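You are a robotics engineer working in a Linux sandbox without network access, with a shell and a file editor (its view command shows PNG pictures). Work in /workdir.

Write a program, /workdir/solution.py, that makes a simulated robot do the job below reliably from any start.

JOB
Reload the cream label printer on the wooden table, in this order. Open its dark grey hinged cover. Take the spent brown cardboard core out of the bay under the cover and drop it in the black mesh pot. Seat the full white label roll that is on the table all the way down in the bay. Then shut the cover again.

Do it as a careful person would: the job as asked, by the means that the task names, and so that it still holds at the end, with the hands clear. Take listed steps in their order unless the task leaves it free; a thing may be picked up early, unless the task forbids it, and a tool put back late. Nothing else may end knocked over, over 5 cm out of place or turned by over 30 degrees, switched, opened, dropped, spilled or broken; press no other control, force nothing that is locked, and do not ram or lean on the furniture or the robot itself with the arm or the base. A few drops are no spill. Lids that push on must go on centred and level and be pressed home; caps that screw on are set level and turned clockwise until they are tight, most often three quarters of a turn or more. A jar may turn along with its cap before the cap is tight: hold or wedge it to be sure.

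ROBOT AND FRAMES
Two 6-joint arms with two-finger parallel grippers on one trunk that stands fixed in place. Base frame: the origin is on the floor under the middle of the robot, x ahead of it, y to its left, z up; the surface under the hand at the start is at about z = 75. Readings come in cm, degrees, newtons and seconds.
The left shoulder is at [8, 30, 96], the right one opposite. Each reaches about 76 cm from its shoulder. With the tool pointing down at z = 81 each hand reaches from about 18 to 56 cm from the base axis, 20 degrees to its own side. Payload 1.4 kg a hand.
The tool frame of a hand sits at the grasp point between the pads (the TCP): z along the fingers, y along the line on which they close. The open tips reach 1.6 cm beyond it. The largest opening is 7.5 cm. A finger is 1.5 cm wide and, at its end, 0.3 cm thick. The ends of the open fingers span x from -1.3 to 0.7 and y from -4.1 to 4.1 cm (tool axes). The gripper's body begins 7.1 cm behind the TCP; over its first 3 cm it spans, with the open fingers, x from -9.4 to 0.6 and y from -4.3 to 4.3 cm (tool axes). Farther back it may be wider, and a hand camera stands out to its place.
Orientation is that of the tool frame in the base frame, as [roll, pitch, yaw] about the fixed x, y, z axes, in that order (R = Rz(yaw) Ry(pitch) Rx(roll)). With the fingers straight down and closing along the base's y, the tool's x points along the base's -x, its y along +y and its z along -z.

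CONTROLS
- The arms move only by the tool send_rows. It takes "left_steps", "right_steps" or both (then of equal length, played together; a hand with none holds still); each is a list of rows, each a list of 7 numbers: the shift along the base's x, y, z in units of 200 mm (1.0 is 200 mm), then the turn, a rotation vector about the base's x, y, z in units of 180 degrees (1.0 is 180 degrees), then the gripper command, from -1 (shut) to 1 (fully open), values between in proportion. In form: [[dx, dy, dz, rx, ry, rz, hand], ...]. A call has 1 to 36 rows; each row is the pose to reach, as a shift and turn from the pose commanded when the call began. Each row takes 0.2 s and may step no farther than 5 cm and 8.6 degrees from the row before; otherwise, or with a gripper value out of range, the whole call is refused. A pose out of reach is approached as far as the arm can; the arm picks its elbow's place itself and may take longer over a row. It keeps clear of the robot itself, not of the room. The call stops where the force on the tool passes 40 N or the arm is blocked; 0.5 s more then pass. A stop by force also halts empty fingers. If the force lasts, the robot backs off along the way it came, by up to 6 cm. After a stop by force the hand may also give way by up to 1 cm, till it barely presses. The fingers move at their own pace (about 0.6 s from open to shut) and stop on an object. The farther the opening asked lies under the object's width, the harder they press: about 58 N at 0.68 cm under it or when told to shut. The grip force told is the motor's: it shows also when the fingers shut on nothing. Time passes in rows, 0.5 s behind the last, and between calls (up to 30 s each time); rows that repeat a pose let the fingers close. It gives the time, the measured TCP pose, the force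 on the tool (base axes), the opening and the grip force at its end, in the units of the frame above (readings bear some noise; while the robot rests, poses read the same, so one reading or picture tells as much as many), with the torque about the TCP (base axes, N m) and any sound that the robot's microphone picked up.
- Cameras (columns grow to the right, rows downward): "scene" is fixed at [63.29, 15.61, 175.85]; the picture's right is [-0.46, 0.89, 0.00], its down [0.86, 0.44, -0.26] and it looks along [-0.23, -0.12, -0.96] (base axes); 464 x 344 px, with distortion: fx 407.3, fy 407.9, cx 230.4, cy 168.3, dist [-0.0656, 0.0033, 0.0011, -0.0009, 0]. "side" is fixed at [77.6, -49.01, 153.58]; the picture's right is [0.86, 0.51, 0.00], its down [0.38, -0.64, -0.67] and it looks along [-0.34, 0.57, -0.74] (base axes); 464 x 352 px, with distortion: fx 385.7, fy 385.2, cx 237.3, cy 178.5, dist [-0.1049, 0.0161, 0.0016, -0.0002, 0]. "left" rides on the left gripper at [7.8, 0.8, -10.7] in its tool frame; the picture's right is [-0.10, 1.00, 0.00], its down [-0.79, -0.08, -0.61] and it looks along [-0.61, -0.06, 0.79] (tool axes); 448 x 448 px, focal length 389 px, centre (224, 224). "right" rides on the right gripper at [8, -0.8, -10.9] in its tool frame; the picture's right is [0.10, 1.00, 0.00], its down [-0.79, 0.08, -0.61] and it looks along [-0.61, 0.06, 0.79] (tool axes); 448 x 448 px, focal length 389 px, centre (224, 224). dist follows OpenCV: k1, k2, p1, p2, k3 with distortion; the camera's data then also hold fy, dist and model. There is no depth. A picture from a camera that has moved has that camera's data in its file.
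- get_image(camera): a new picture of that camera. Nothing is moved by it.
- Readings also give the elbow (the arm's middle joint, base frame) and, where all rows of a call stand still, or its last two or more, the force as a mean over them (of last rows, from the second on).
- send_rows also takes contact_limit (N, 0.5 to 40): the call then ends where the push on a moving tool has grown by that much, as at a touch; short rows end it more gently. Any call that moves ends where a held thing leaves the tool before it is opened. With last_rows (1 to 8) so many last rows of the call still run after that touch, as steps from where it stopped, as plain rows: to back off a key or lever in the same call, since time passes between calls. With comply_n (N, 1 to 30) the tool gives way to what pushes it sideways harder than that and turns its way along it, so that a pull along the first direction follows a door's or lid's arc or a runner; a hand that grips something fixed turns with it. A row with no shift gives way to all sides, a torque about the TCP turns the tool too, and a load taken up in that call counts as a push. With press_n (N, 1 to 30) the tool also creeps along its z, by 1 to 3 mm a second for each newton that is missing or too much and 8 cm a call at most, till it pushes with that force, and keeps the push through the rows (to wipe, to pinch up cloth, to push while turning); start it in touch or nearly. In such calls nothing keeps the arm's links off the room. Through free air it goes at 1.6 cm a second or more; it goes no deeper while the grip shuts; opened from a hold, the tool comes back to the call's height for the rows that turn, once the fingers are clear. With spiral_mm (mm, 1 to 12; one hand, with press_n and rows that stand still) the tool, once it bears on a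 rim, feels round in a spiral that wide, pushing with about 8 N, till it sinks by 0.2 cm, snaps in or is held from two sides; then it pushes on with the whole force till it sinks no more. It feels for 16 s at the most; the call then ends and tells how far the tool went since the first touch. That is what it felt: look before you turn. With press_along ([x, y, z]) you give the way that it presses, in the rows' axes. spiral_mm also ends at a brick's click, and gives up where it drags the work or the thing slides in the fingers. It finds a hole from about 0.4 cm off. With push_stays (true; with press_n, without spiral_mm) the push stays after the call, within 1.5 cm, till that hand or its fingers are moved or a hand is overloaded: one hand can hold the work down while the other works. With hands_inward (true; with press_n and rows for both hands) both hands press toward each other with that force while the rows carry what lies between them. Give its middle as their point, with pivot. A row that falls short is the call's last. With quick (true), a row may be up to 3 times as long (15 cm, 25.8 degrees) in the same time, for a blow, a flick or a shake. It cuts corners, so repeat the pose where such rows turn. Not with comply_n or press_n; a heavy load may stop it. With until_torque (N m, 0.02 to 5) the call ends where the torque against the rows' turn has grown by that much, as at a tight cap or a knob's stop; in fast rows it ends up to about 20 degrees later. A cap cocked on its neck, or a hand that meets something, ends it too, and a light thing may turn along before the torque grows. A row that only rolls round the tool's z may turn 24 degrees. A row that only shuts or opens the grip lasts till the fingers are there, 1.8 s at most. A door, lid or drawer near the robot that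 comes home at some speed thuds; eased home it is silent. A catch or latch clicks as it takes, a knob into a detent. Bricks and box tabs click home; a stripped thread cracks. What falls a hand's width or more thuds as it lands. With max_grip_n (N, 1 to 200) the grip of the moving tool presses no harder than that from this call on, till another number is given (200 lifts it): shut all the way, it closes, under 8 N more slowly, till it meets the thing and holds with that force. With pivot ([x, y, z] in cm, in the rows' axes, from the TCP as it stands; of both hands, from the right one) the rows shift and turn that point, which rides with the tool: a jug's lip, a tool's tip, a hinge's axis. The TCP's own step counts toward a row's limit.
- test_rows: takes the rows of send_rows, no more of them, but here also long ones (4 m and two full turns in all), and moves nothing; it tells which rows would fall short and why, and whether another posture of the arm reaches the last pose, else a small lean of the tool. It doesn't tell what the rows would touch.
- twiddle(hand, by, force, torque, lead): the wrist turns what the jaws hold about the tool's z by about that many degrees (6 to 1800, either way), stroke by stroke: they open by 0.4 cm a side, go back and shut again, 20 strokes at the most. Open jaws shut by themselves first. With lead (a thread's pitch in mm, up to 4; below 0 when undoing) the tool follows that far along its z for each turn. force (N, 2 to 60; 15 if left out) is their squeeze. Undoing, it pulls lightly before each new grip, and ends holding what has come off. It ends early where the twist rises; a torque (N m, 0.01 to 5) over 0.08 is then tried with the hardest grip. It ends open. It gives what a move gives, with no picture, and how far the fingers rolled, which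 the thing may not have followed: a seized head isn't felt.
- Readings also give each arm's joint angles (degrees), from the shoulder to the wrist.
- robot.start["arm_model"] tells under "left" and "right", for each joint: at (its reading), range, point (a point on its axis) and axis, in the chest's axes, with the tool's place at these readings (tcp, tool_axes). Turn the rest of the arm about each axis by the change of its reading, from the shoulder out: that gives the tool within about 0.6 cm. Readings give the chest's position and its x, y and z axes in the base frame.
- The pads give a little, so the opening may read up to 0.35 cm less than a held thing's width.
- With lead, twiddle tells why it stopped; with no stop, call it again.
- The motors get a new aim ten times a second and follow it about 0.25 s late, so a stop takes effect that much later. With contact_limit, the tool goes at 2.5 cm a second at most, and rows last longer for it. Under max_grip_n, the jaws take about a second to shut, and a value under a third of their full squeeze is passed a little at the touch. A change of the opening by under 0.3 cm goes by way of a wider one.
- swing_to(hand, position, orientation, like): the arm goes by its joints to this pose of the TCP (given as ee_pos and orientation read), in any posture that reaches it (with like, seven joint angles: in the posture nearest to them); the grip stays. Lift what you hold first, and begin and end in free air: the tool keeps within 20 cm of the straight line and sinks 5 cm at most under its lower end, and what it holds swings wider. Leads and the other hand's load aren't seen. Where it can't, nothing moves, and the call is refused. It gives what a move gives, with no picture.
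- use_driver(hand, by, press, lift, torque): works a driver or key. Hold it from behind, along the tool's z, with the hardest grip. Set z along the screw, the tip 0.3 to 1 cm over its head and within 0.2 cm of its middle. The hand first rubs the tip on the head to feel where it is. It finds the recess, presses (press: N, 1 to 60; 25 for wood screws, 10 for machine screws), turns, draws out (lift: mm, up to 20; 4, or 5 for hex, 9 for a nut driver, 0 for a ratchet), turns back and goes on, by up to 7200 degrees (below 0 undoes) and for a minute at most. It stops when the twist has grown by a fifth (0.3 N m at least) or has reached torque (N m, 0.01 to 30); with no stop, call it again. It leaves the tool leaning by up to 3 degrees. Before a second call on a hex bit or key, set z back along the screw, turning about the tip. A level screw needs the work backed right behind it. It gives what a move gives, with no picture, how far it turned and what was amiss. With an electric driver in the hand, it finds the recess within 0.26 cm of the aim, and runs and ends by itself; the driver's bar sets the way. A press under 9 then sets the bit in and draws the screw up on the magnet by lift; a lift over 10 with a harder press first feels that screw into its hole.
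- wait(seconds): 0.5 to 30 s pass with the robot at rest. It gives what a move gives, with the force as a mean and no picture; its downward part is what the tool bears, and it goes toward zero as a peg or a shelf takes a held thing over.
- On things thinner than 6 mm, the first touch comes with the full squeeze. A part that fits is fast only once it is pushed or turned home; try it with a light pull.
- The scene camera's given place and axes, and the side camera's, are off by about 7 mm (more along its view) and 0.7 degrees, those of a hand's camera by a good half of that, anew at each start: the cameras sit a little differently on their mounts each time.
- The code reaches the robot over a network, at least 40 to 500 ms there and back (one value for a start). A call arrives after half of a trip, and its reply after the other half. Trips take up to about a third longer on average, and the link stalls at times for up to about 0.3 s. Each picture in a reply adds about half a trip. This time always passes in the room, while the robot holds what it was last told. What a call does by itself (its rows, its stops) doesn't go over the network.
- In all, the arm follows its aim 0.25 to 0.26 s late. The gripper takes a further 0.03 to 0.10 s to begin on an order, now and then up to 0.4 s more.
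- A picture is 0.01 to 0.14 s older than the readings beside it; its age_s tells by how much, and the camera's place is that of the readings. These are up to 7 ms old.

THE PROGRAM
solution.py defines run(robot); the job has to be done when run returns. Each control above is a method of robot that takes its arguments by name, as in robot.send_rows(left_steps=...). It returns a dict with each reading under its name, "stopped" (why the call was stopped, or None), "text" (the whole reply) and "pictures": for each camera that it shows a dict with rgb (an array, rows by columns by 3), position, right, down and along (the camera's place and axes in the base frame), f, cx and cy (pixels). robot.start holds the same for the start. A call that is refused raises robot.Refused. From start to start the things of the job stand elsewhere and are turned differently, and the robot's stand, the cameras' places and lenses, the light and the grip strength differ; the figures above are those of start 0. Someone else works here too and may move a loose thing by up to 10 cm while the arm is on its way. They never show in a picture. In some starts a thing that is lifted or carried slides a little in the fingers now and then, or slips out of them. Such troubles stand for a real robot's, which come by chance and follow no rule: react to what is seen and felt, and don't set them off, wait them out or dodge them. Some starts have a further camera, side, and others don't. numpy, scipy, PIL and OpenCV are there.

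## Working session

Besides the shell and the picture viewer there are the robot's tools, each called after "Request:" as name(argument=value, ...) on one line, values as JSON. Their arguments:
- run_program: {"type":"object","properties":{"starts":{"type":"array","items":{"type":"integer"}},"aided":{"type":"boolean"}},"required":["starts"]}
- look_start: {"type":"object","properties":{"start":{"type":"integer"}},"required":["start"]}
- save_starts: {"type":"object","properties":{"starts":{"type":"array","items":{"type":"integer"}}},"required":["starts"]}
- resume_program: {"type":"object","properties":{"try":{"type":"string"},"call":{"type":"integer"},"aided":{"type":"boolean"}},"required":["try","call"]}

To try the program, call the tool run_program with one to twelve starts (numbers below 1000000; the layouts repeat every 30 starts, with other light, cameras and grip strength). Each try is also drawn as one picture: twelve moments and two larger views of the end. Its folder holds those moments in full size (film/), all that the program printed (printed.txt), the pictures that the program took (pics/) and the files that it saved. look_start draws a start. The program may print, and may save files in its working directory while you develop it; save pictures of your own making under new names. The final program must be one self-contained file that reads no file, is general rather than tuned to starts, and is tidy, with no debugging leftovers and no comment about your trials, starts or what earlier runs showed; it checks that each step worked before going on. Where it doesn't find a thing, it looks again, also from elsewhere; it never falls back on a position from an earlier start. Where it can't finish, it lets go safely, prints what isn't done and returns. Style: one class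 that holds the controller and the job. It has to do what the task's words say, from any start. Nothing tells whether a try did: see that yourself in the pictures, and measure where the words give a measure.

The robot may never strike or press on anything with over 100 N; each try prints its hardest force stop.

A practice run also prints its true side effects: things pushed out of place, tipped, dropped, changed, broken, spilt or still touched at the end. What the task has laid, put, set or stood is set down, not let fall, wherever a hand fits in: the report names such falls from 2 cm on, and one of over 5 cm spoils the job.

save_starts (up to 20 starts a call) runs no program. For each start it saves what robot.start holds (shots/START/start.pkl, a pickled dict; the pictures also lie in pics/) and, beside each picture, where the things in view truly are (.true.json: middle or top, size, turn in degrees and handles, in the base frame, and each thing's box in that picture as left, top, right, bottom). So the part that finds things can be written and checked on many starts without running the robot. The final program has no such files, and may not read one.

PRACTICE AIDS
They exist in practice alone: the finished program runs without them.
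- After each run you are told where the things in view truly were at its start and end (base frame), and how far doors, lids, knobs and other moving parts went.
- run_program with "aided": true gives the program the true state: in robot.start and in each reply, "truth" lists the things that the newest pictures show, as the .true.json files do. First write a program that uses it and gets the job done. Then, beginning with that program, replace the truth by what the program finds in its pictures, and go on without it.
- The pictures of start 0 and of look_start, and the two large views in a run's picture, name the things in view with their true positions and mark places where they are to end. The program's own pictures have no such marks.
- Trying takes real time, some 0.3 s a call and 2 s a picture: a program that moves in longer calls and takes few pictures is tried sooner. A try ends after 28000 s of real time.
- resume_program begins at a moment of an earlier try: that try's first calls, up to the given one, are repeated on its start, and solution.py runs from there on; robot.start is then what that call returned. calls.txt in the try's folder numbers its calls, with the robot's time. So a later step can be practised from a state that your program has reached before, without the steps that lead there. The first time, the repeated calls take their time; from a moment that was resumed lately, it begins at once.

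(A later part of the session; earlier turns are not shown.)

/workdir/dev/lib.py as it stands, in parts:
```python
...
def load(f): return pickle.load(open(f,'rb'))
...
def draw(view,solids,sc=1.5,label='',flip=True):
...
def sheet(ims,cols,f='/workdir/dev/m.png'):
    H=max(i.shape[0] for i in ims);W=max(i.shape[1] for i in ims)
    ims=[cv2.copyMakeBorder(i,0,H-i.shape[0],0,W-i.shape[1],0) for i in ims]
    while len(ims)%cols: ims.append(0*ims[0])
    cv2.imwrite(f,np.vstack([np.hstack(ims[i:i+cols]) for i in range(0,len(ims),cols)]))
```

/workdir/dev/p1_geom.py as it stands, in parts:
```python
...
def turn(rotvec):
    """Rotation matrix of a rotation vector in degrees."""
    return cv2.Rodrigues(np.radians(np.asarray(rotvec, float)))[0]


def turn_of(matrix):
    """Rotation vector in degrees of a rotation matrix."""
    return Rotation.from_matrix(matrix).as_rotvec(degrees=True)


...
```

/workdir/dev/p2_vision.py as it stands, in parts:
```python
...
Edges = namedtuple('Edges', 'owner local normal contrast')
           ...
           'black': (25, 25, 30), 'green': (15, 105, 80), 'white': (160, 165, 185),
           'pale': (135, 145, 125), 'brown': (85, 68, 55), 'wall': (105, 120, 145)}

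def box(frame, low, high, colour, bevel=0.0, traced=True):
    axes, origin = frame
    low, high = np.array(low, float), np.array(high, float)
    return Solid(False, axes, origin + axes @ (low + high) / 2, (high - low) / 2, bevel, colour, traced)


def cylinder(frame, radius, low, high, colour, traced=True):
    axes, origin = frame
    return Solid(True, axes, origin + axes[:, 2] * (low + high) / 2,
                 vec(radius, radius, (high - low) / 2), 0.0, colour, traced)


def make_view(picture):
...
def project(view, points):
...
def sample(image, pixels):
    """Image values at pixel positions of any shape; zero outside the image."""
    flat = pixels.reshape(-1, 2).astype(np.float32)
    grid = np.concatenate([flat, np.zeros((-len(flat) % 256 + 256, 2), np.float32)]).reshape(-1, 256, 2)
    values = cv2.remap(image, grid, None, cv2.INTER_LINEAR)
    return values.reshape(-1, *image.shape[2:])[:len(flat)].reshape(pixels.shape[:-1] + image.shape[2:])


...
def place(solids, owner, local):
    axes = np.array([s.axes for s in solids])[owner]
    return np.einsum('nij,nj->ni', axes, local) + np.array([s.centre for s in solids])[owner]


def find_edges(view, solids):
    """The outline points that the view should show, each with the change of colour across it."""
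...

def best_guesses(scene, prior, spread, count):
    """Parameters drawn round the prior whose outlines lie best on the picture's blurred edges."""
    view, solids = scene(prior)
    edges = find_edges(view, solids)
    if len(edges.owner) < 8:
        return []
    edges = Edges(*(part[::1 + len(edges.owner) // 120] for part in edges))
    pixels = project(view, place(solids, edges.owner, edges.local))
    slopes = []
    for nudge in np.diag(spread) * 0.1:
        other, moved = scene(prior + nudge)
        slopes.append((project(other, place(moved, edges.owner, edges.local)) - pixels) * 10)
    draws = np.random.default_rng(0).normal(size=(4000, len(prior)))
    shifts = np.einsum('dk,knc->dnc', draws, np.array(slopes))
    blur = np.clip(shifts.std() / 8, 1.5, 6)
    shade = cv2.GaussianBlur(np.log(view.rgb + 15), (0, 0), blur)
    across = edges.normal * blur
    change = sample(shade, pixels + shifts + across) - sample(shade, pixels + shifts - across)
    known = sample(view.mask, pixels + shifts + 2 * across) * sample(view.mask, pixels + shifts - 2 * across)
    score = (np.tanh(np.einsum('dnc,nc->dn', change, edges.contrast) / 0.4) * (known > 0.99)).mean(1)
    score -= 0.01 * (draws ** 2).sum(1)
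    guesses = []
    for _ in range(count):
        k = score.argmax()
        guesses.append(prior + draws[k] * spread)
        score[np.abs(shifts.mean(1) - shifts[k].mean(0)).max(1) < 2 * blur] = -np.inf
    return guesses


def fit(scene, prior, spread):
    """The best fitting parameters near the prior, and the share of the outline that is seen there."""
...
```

View /workdir/dev/m.png

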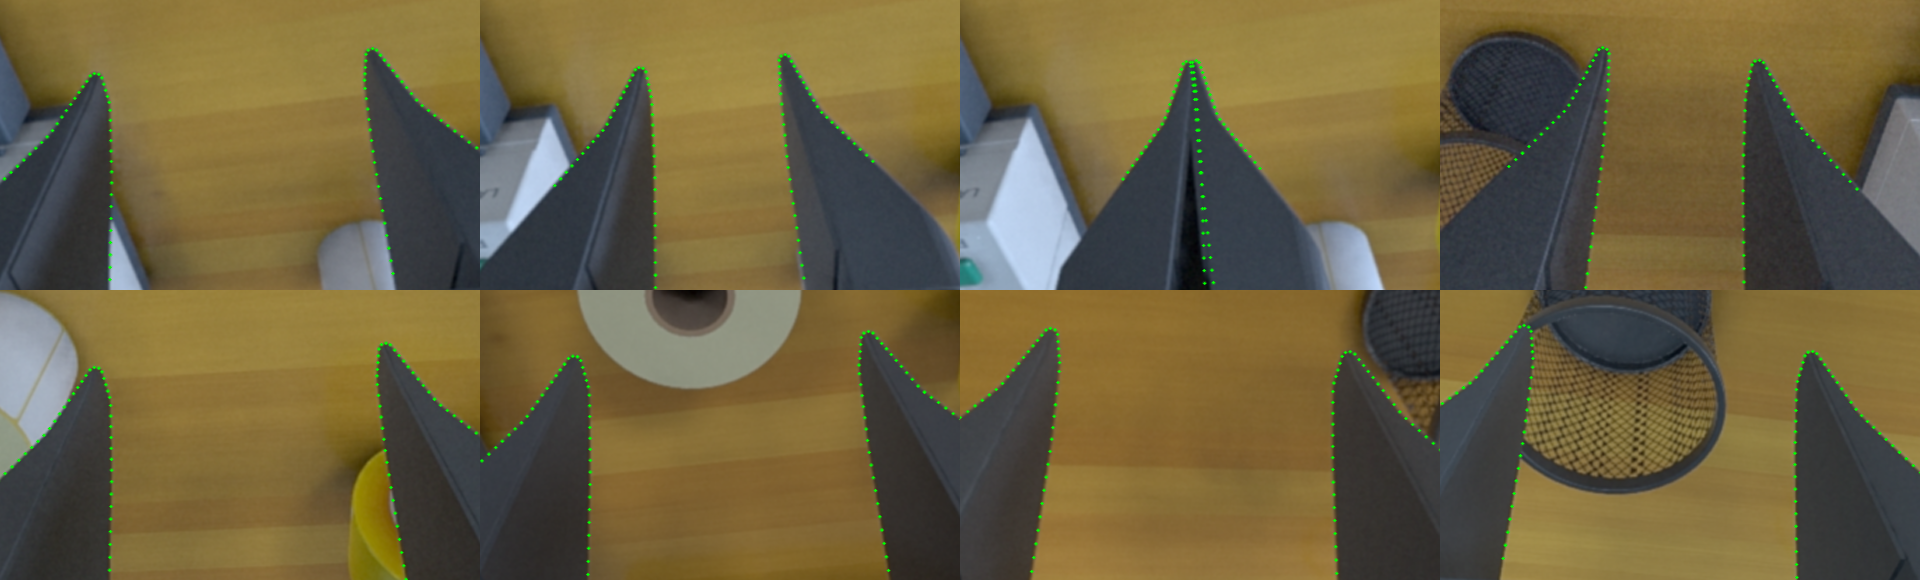

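```bash
cd /workdir/dev; cat > p3_things.py <<'E'

# ---------------------------------------------------------------- the things

TABLE, TABLE_END = 75.0, 92.0
# The printer's frame lies on the table under the middle of the bay, x towards the hinge.
RIM, BAY_FLOOR, BAY_HALF = 10.5, 2.0, vec(5.2, 4.8)
HINGE = vec(6.5, 0, 10.9)
TAB, TAB_WIDTH = vec(-12.1, 0, 1.15), 4.4       # in the cover's frame, from the hinge
COVER_STOP = 105.0
# The frame of a roll, core or pot lies in the middle of its upper end, z along its axis.
RADIUS = {'roll': 3.55, 'core': 1.47, 'pot': 4.0}
LENGTH = {'roll': 8.0, 'core': 8.0, 'pot': 9.8}


def cover_frame(frame, angle):
    axes, origin = frame
    return axes @ turn([0, angle, 0]), origin + axes @ HINGE


def printer_solids(frame, angle):
    """The printer with its cover, the first two solids, open by that angle."""
    cover, (x, y) = cover_frame(frame, angle), BAY_HALF
    return [box(cover, (-12.68, -7, -0.3), (0, 7, 0.3), 'grey', 0.18),
            box(cover, (-12.5, -2.2, 0.2), (-11.7, 2.2, 1.9), 'grey', 0.18),
            box(frame, (-13.2, -7.5, 2.1), (-x, 7.5, RIM), 'cream', 0.26),
            box(frame, (-x - 0.5, y, 2.1), (6.67, 7.5, RIM), 'cream', 0.26),
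            box(frame, (-x - 0.5, -7.5, 2.1), (6.67, -y, RIM), 'cream', 0.26),
            box(frame, (x, -y - 0.5, 2.1), (6.67, y + 0.5, RIM), 'cream', 0.26),
            box(frame, (-x, -y, 0), (x, y, BAY_FLOOR), 'black'),
            box(frame, (-13.1, -7.4, 0), (6.6, 7.4, 1.9), 'grey', traced=False),
            box(frame, (-22.6, -4.5, 0), (-13.2, 4.5, 4.25), 'grey', 0.2),
            box(frame, (-10.77, 3.0, 10.3), (-8.83, 5.4, 10.95), 'green', 0.2),
            box(frame, (-10.6, -5.6, 10.3), (-9.0, -3.1, 11.02), 'black', 0.2),
            box(frame, (-10.2, -0.37, 10.45), (-9.8, 0.37, 10.52), 'black')]


def thing_solids(name, frame):
    radius, length = RADIUS[name], LENGTH[name]
    if name == 'roll':
        return [cylinder(frame, radius, 0.2 - length, -0.2, 'white'),
                cylinder(frame, radius, -0.2, 0, 'pale'),
                cylinder(frame, 1.47, -0.02, 0.02, 'brown')]
    if name == 'core':
        return [cylinder(frame, radius, -length, 0, 'card'), cylinder(frame, 1.2, -0.02, 0.02, 'hollow')]
    return [cylinder(frame, radius, -length, 0, 'black')]


def untraced(solids):
    return [solid._replace(traced=False) for solid in solids]


def search(view, solids_at, low, high, count=4):
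    """The places (x, y) in an area where the outline of solids_at(x, y) lies best on edges."""
    side, scores, places = 8.0, [], []
    steps = np.arange(-side / 2, side / 2, 0.4)
    shifts = np.stack([*np.meshgrid(steps, steps), np.zeros((len(steps),) * 2)], -1).reshape(-1, 3)
    shades = {}
    for x in np.arange(low[0] + side / 2, high[0] + side / 2, side):
        for y in np.arange(low[1] + side / 2, high[1] + side / 2, side):
            solids = solids_at(x, y)
            edges = find_edges(view._replace(mask=np.ones_like(view.mask)), solids)
            if len(edges.owner) < 15:
                continue
            edges = Edges(*(part[::1 + len(edges.owner) // 90] for part in edges))
            blur = max(1, round(0.25 * view.lens[0] / np.linalg.norm(solids[0].centre - view.position)))
            if blur not in shades:
                shades[blur] = cv2.GaussianBlur(np.log(view.rgb + 15), (0, 0), blur)
            pixels = project(view, place(solids, edges.owner, edges.local) + shifts[:, None])
            match, known = blurred_match(view, shades[blur], edges, pixels, 1.3 * blur)
            scores.append(match.sum(1) / (0.5 * known.sum(1) + 0.5 * len(edges.owner) + 10))
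            places.append(shifts[:, :2] + (x, y))
    if not scores:
        return []
    scores, places, found = np.concatenate(scores), np.concatenate(places), []
    while len(found) < count and scores.max() > 0.1:
        found.append((scores.max(), places[scores.argmax()]))
        scores[np.linalg.norm(places - found[-1][1], axis=1) < 2.5] = 0
    return found


def colour_map(view, height, low, high):
    """The picture laid onto a level plane, two cells to the cm, and the place of each cell."""
    x, y = np.meshgrid(np.arange(low[0], high[0], 0.5), np.arange(low[1], high[1], 0.5), indexing='ij')
    places = np.stack([x, y, 0 * x + height], -1)
    return sample(view.rgb, project(view, places)), places


def find_printer(view, low, high):
    """The printer's frame as one fixed camera sees it, or None. The green button gives the clue."""
    colours, places = colour_map(view, TABLE + 11, low, high)
    red, green, blue = np.moveaxis(colours, -1, 0)
    greenness = cv2.blur(np.minimum(green - red, 3 * (green - 0.9 * blue)) / (green + 30), (3, 3))
    shade = cv2.GaussianBlur(np.log(view.rgb + 15), (0, 0), 3)
    for _ in range(3):
        button = places.reshape(-1, 3)[greenness.argmax()] - 11 * UP
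        greenness[np.linalg.norm(places[..., :2] - button[:2], axis=-1) < 4] = -1
        guesses = []
        for yaw in range(-180, 180, 6):
            axes = turn([0, 0, yaw])
            origin = button - axes @ vec(-9.8, 4.2, 0)
            solids = printer_solids((axes, origin), 0)
            edges = find_edges(view, solids)
            match, _ = blurred_match(view, shade, edges, project(view, place(solids, edges.owner, edges.local)), 3)
            guesses.append((match.sum() / (len(match) + 30), *origin, yaw))
        x, seen = fit(lambda x: (view, printer_solids((turn([0, 0, x[3]]), x[:3]), 0)),
                      max(guesses)[1:], (1, 1, 1, 4))
        if seen > 0.6:
            return turn([0, 0, x[3]]), x[:3]
    return None

E
python3 - <<'E'
s=open('p2_vision.py').read()
s=s.replace("""'pale': (135, 145, 125), 'brown': (85, 68, 55), 'wall': (105, 120, 145)}""","""'pale': (135, 145, 125), 'brown': (85, 68, 55), 'card': (110, 88, 70),
           'hollow': (50, 38, 30), 'wall': (105, 120, 145)}""")
s=s.replace('''def best_guesses(''','''def blurred_match(view, shade, edges, pixels, gap):
    """How well a blurred log picture bears out the edges at those pixels, and where it can tell."""
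    across = edges.normal * gap
    known = sample(view.mask, pixels + 2 * across) * sample(view.mask, pixels - 2 * across) > 0.99
    change = sample(shade, pixels + across) - sample(shade, pixels - across)
    match = (change * edges.contrast).sum(-1)
    return np.tanh(match / 0.4) * np.abs(match) / (np.linalg.norm(change, axis=-1) + 1e-6) * known, known


def best_guesses(''')
a=s.index("    across = edges.normal * blur\n");b=s.index("    guesses = []\n")
s=s[:a]+"    score = blurred_match(view, shade, edges, pixels + shifts, blur)[0].mean(1) - 0.01 * (draws ** 2).sum(1)\n"+s[b:]
open('p2_vision.py','w').write(s)
E
cat > t6.py <<'E'
from lib import *
def truth(s):
    T={}
    for f in glob.glob(f'../shots/{s}/pics/*.true.json'):
        for t in json.load(open(f))['things']: T[t['name']]=t
    return T
ims=[];t0=time.time()
for s in range(30):
    st=load(f'../shots/{s}/start.pkl');T=truth(s);o=vec(T['label printer lid']['pivot'][0]-6.5,T['label printer lid']['pivot'][1],75);line=f'{s:2d}'
    for cam in('scene','side'):
        v=make_view(st['pictures'][cam]);fr=find_printer(v,(20,-30),(70,35))
        if fr is None: line+=' NO PRINTER';continue
        line+=f' |{cam} {(fr[1]-o).round(1)} {turn_of(fr[0])[2]:4.1f}'
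        v=v._replace(position=v.position-(fr[1]-o));P=untraced(printer_solids((EYE,o),0));allS=printer_solids((EYE,o),0)
        for name,tn in(('roll','label roll'),('pot','pen pot')):
            at=lambda x,y:thing_solids(name,(EYE,vec(x,y,75+LENGTH[name])))
            R=[]
            for sc,p in search(v,at,(24,-48),(72,48),3):
                x,q=fit(lambda x:(v,at(*x)+P),p,(.6,.6));R.append((q,sc,x))
            R.sort(key=lambda r:-r[0]);e=np.linalg.norm(R[0][2]-T[tn]['centre'][:2]);allS+=at(*R[0][2])
            line+=f' {name} e={e:4.1f} q={R[0][0]:.2f}/{R[1][0]:.2f}'
        if s in(2,7,10,18) : ims.append(draw(v,allS,1.))
    print(line)
print(time.time()-t0);sheet(ims,4)
E
python3 t6.py
```

```text
 0 |scene [0.9 0.2 0.6]  0.5 roll e= 0.3 q=0.84/0.15 pot e= 0.2 q=0.84/0.54 |side [-0.3  0.4  0.5] -0.3 roll e= 0.1 q=0.86/0.39 pot e= 0.0 q=0.71/0.40
 1 |scene [ 0.1  0.1 -0.7] -0.0 roll e= 0.2 q=0.50/0.10 pot e= 0.0 q=1.00/1.00 |side [-0.7 -0.1  0.9]  0.4 roll e= 0.1 q=0.88/0.57 pot e= 0.1 q=1.00/1.00
 2 |scene [-0.7 -0.1  0.5]  0.7 roll e= 0.4 q=0.96/0.24 pot e= 0.3 q=1.00/1.00 |side [-0.  -0.1  0. ] -0.2 roll e= 0.2 q=0.90/0.42 pot e= 0.4 q=0.97/0.90
 3 |scene [ 0.5 -0.4  0.3]  0.3 roll e= 0.2 q=0.85/0.08 pot e= 0.0 q=1.00/0.62 |side [-0.4  0.  -0.3] -0.0 roll e= 0.2 q=0.85/0.39 pot e= 0.3 q=0.99/0.99
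 4 |scene [ 0.8 -0.7  0.6]  0.0 roll e= 0.1 q=0.70/0.06 pot e= 0.2 q=1.00/1.00 NO PRINTER
 5 |scene [ 0.8  1.2 -0.2]  1.2 roll e= 0.3 q=0.92/0.14 pot e= 0.7 q=0.78/0.78 |side [-0.4 -0.6  0.5] -0.7 roll e=25.4 q=0.54/0.52 pot e= 0.0 q=0.90/0.88
 6 |scene [-0.3  0.   0.5] -0.2 roll e= 0.2 q=0.80/0.76 pot e= 0.1 q=0.99/0.47 |side [ 1.4 -0.6  0.3] -0.1 roll e= 0.2 q=0.85/0.48 pot e= 0.2 q=0.75/0.58
 7 |scene [-0.9 -1.5 -0.1] -0.4 roll e= 0.1 q=1.00/0.39 pot e= 0.2 q=1.00/0.55 NO PRINTER
 8 |scene [0.7 1.5 0.7] -0.3 roll e= 0.2 q=0.88/0.12 pot e= 0.1 q=0.96/0.58 |side [ 0.3 -0.5  0.5] -0.1 roll e= 0.1 q=0.82/0.53 pot e= 0.2 q=0.98/0.56
 9 |scene [0.5 1.8 0.2]  0.0 roll e= 0.2 q=0.83/0.00 pot e= 2.4 q=0.50/0.48 |side [ 0.5  0.7 -0.1]  0.1 roll e= 0.1 q=0.88/0.56 pot e= 0.4 q=1.00/1.00
10 |scene [0.8 0.3 0.4]  0.1 roll e= 0.0 q=0.84/0.25 pot e= 0.1 q=0.96/0.49 |side [ 0.7 -0.4  0.4] -0.5 roll e= 0.1 q=0.84/0.17 pot e= 0.4 q=0.91/0.90
11 |scene [-0.4 -0.5 -1.3]  0.7 roll e= 0.2 q=0.92/0.09 pot e= 0.5 q=0.62/0.54 NO PRINTER
12 |scene [-0.5  0.1  2.4] -0.1 roll e= 0.2 q=0.96/0.16 pot e= 0.3 q=0.86/0.85 |side [-0.5  0.5  0.6]  0.0 roll e= 0.1 q=0.89/0.30 pot e= 0.3 q=1.00/0.74
13 |scene [ 0.  -0.7 -0.3]  0.4 roll e= 0.2 q=0.82/0.08 pot e= 0.2 q=1.00/1.00 NO PRINTER
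14 |scene [-0.4  0.9 -0.3]  0.5 roll e= 0.2 q=0.89/0.12 pot e= 0.2 q=0.75/0.55 |side [-0.  -0.9  0.1] -0.4 roll e= 0.2 q=0.88/0.83 pot e= 0.1 q=0.63/0.58
15 |scene [-0.8  2.3  0.2]  0.2 roll e= 0.2 q=0.87/0.11 pot e= 0.2 q=0.97/0.74 |side [0.1 0.1 0.5]  0.1 roll e= 0.2 q=0.90/0.28 pot e= 0.3 q=1.00/0.64
16 |scene [ 0.9 -1.   0.9]  0.2 roll e= 0.1 q=0.83/0.14 pot e= 0.2 q=0.63/0.60 |side [-0.8  0.4  0.5] -0.2 roll e= 0.2 q=0.88/0.28 pot e= 0.7 q=0.81/0.81
17 |scene [1.1 0.2 0. ]  0.2 roll e= 0.1 q=0.83/0.07 pot e= 0.1 q=1.00/0.53 |side [-0.5 -0.1  0.3]  0.0 roll e= 0.1 q=0.86/0.55 pot e= 0.0 q=0.95/0.54
18 |scene [-0.4 -0.9 -0.2]  0.1 roll e= 0.2 q=0.87/0.08 pot e= 0.1 q=1.00/0.46 |side [-0.3  0.9  0.4] -0.2 roll e= 0.1 q=0.87/0.37 pot e= 0.0 q=0.90/0.48
19 |scene [-0.3 -0.5  0.7] -0.2 roll e= 0.1 q=0.89/0.05 pot e= 0.2 q=0.90/0.45 |side [ 1.4 -0.6  0.3]  0.0 roll e= 0.5 q=0.77/0.44 pot e= 0.3 q=0.99/0.57
20 |scene [ 0.2 -1.  -1.2] -0.3 roll e= 0.2 q=0.86/0.12 pot e= 0.4 q=0.80/0.79 |side [-1.1  0.2 -0. ]  0.1 roll e= 0.2 q=0.82/0.77 pot e= 0.1 q=0.99/0.60
21 |scene [-1.2 -0.3  0.3]  0.1 roll e= 0.1 q=0.86/0.46 pot e= 0.2 q=1.00/1.00 |side [-0.2  0.6  0.2]  0.1 roll e= 0.2 q=0.90/0.17 pot e= 0.2 q=1.00/0.99
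22 |scene [ 0.2 -0.7 -0.5] -0.5 roll e= 0.3 q=0.84/0.16 pot e= 0.2 q=1.00/0.99 |side [-0.3 -0.3  0.5]  0.2 roll e= 0.3 q=0.87/0.85 pot e= 0.1 q=0.91/0.89
23 |scene [-0.4 -0.1 -0. ]  0.1 roll e= 0.0 q=0.85/0.11 pot e= 0.2 q=1.00/0.99 |side [-0.3 -0.5  0.7]  0.1 roll e= 0.1 q=0.86/0.46 pot e= 0.1 q=0.96/0.96
24 |scene [-0.1 -1.1  0.7] -0.1 roll e= 0.1 q=0.80/0.12 pot e= 0.3 q=0.81/0.78 |side [-0.6  0.2 -0.3]  0.1 roll e= 0.1 q=0.97/0.41 pot e= 0.1 q=1.00/0.81
25 |scene [-0.3  0.2 -0.8]  0.5 roll e= 0.2 q=0.92/0.00 pot e= 0.2 q=0.97/0.48 |side [-0.3  0.9 -0.4]  0.3 roll e= 0.1 q=0.91/0.35 pot e= 0.0 q=0.98/0.43
26 |scene [-0.   0.5 -0.5] -0.3 roll e= 0.2 q=0.75/0.28 pot e= 0.2 q=0.99/0.99 |side [-0.1  0.   0.8] -0.2 roll e= 0.2 q=0.84/0.50 pot e= 0.1 q=0.98/0.51
27 |scene [-0.7 -1.1  0.5] -0.3 roll e= 0.1 q=0.70/0.28 pot e= 0.1 q=1.00/0.97 |side [ 0.2 -0.4  1. ]  0.1 roll e= 0.1 q=0.93/0.41 pot e= 0.1 q=1.00/1.00
28 |scene [-0.1 -0.2  0.4]  0.2 roll e= 0.1 q=0.99/0.11 pot e= 0.2 q=0.86/0.64 |side [ 0.6 -0.1  0.1] -0.3 roll e= 0.1 q=0.84/0.20 pot e= 0.3 q=0.99/0.97
29 |scene [-0.  -0.8 -0.1]  0.4 roll e= 0.1 q=0.98/0.06 pot e= 0.1 q=0.66/0.45 |side [-0.   0.1  0.6]  0.3 roll e= 0.1 q=0.75/0.09 pot e= 0.1 q=1.00/1.00
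80.25104904174805
```

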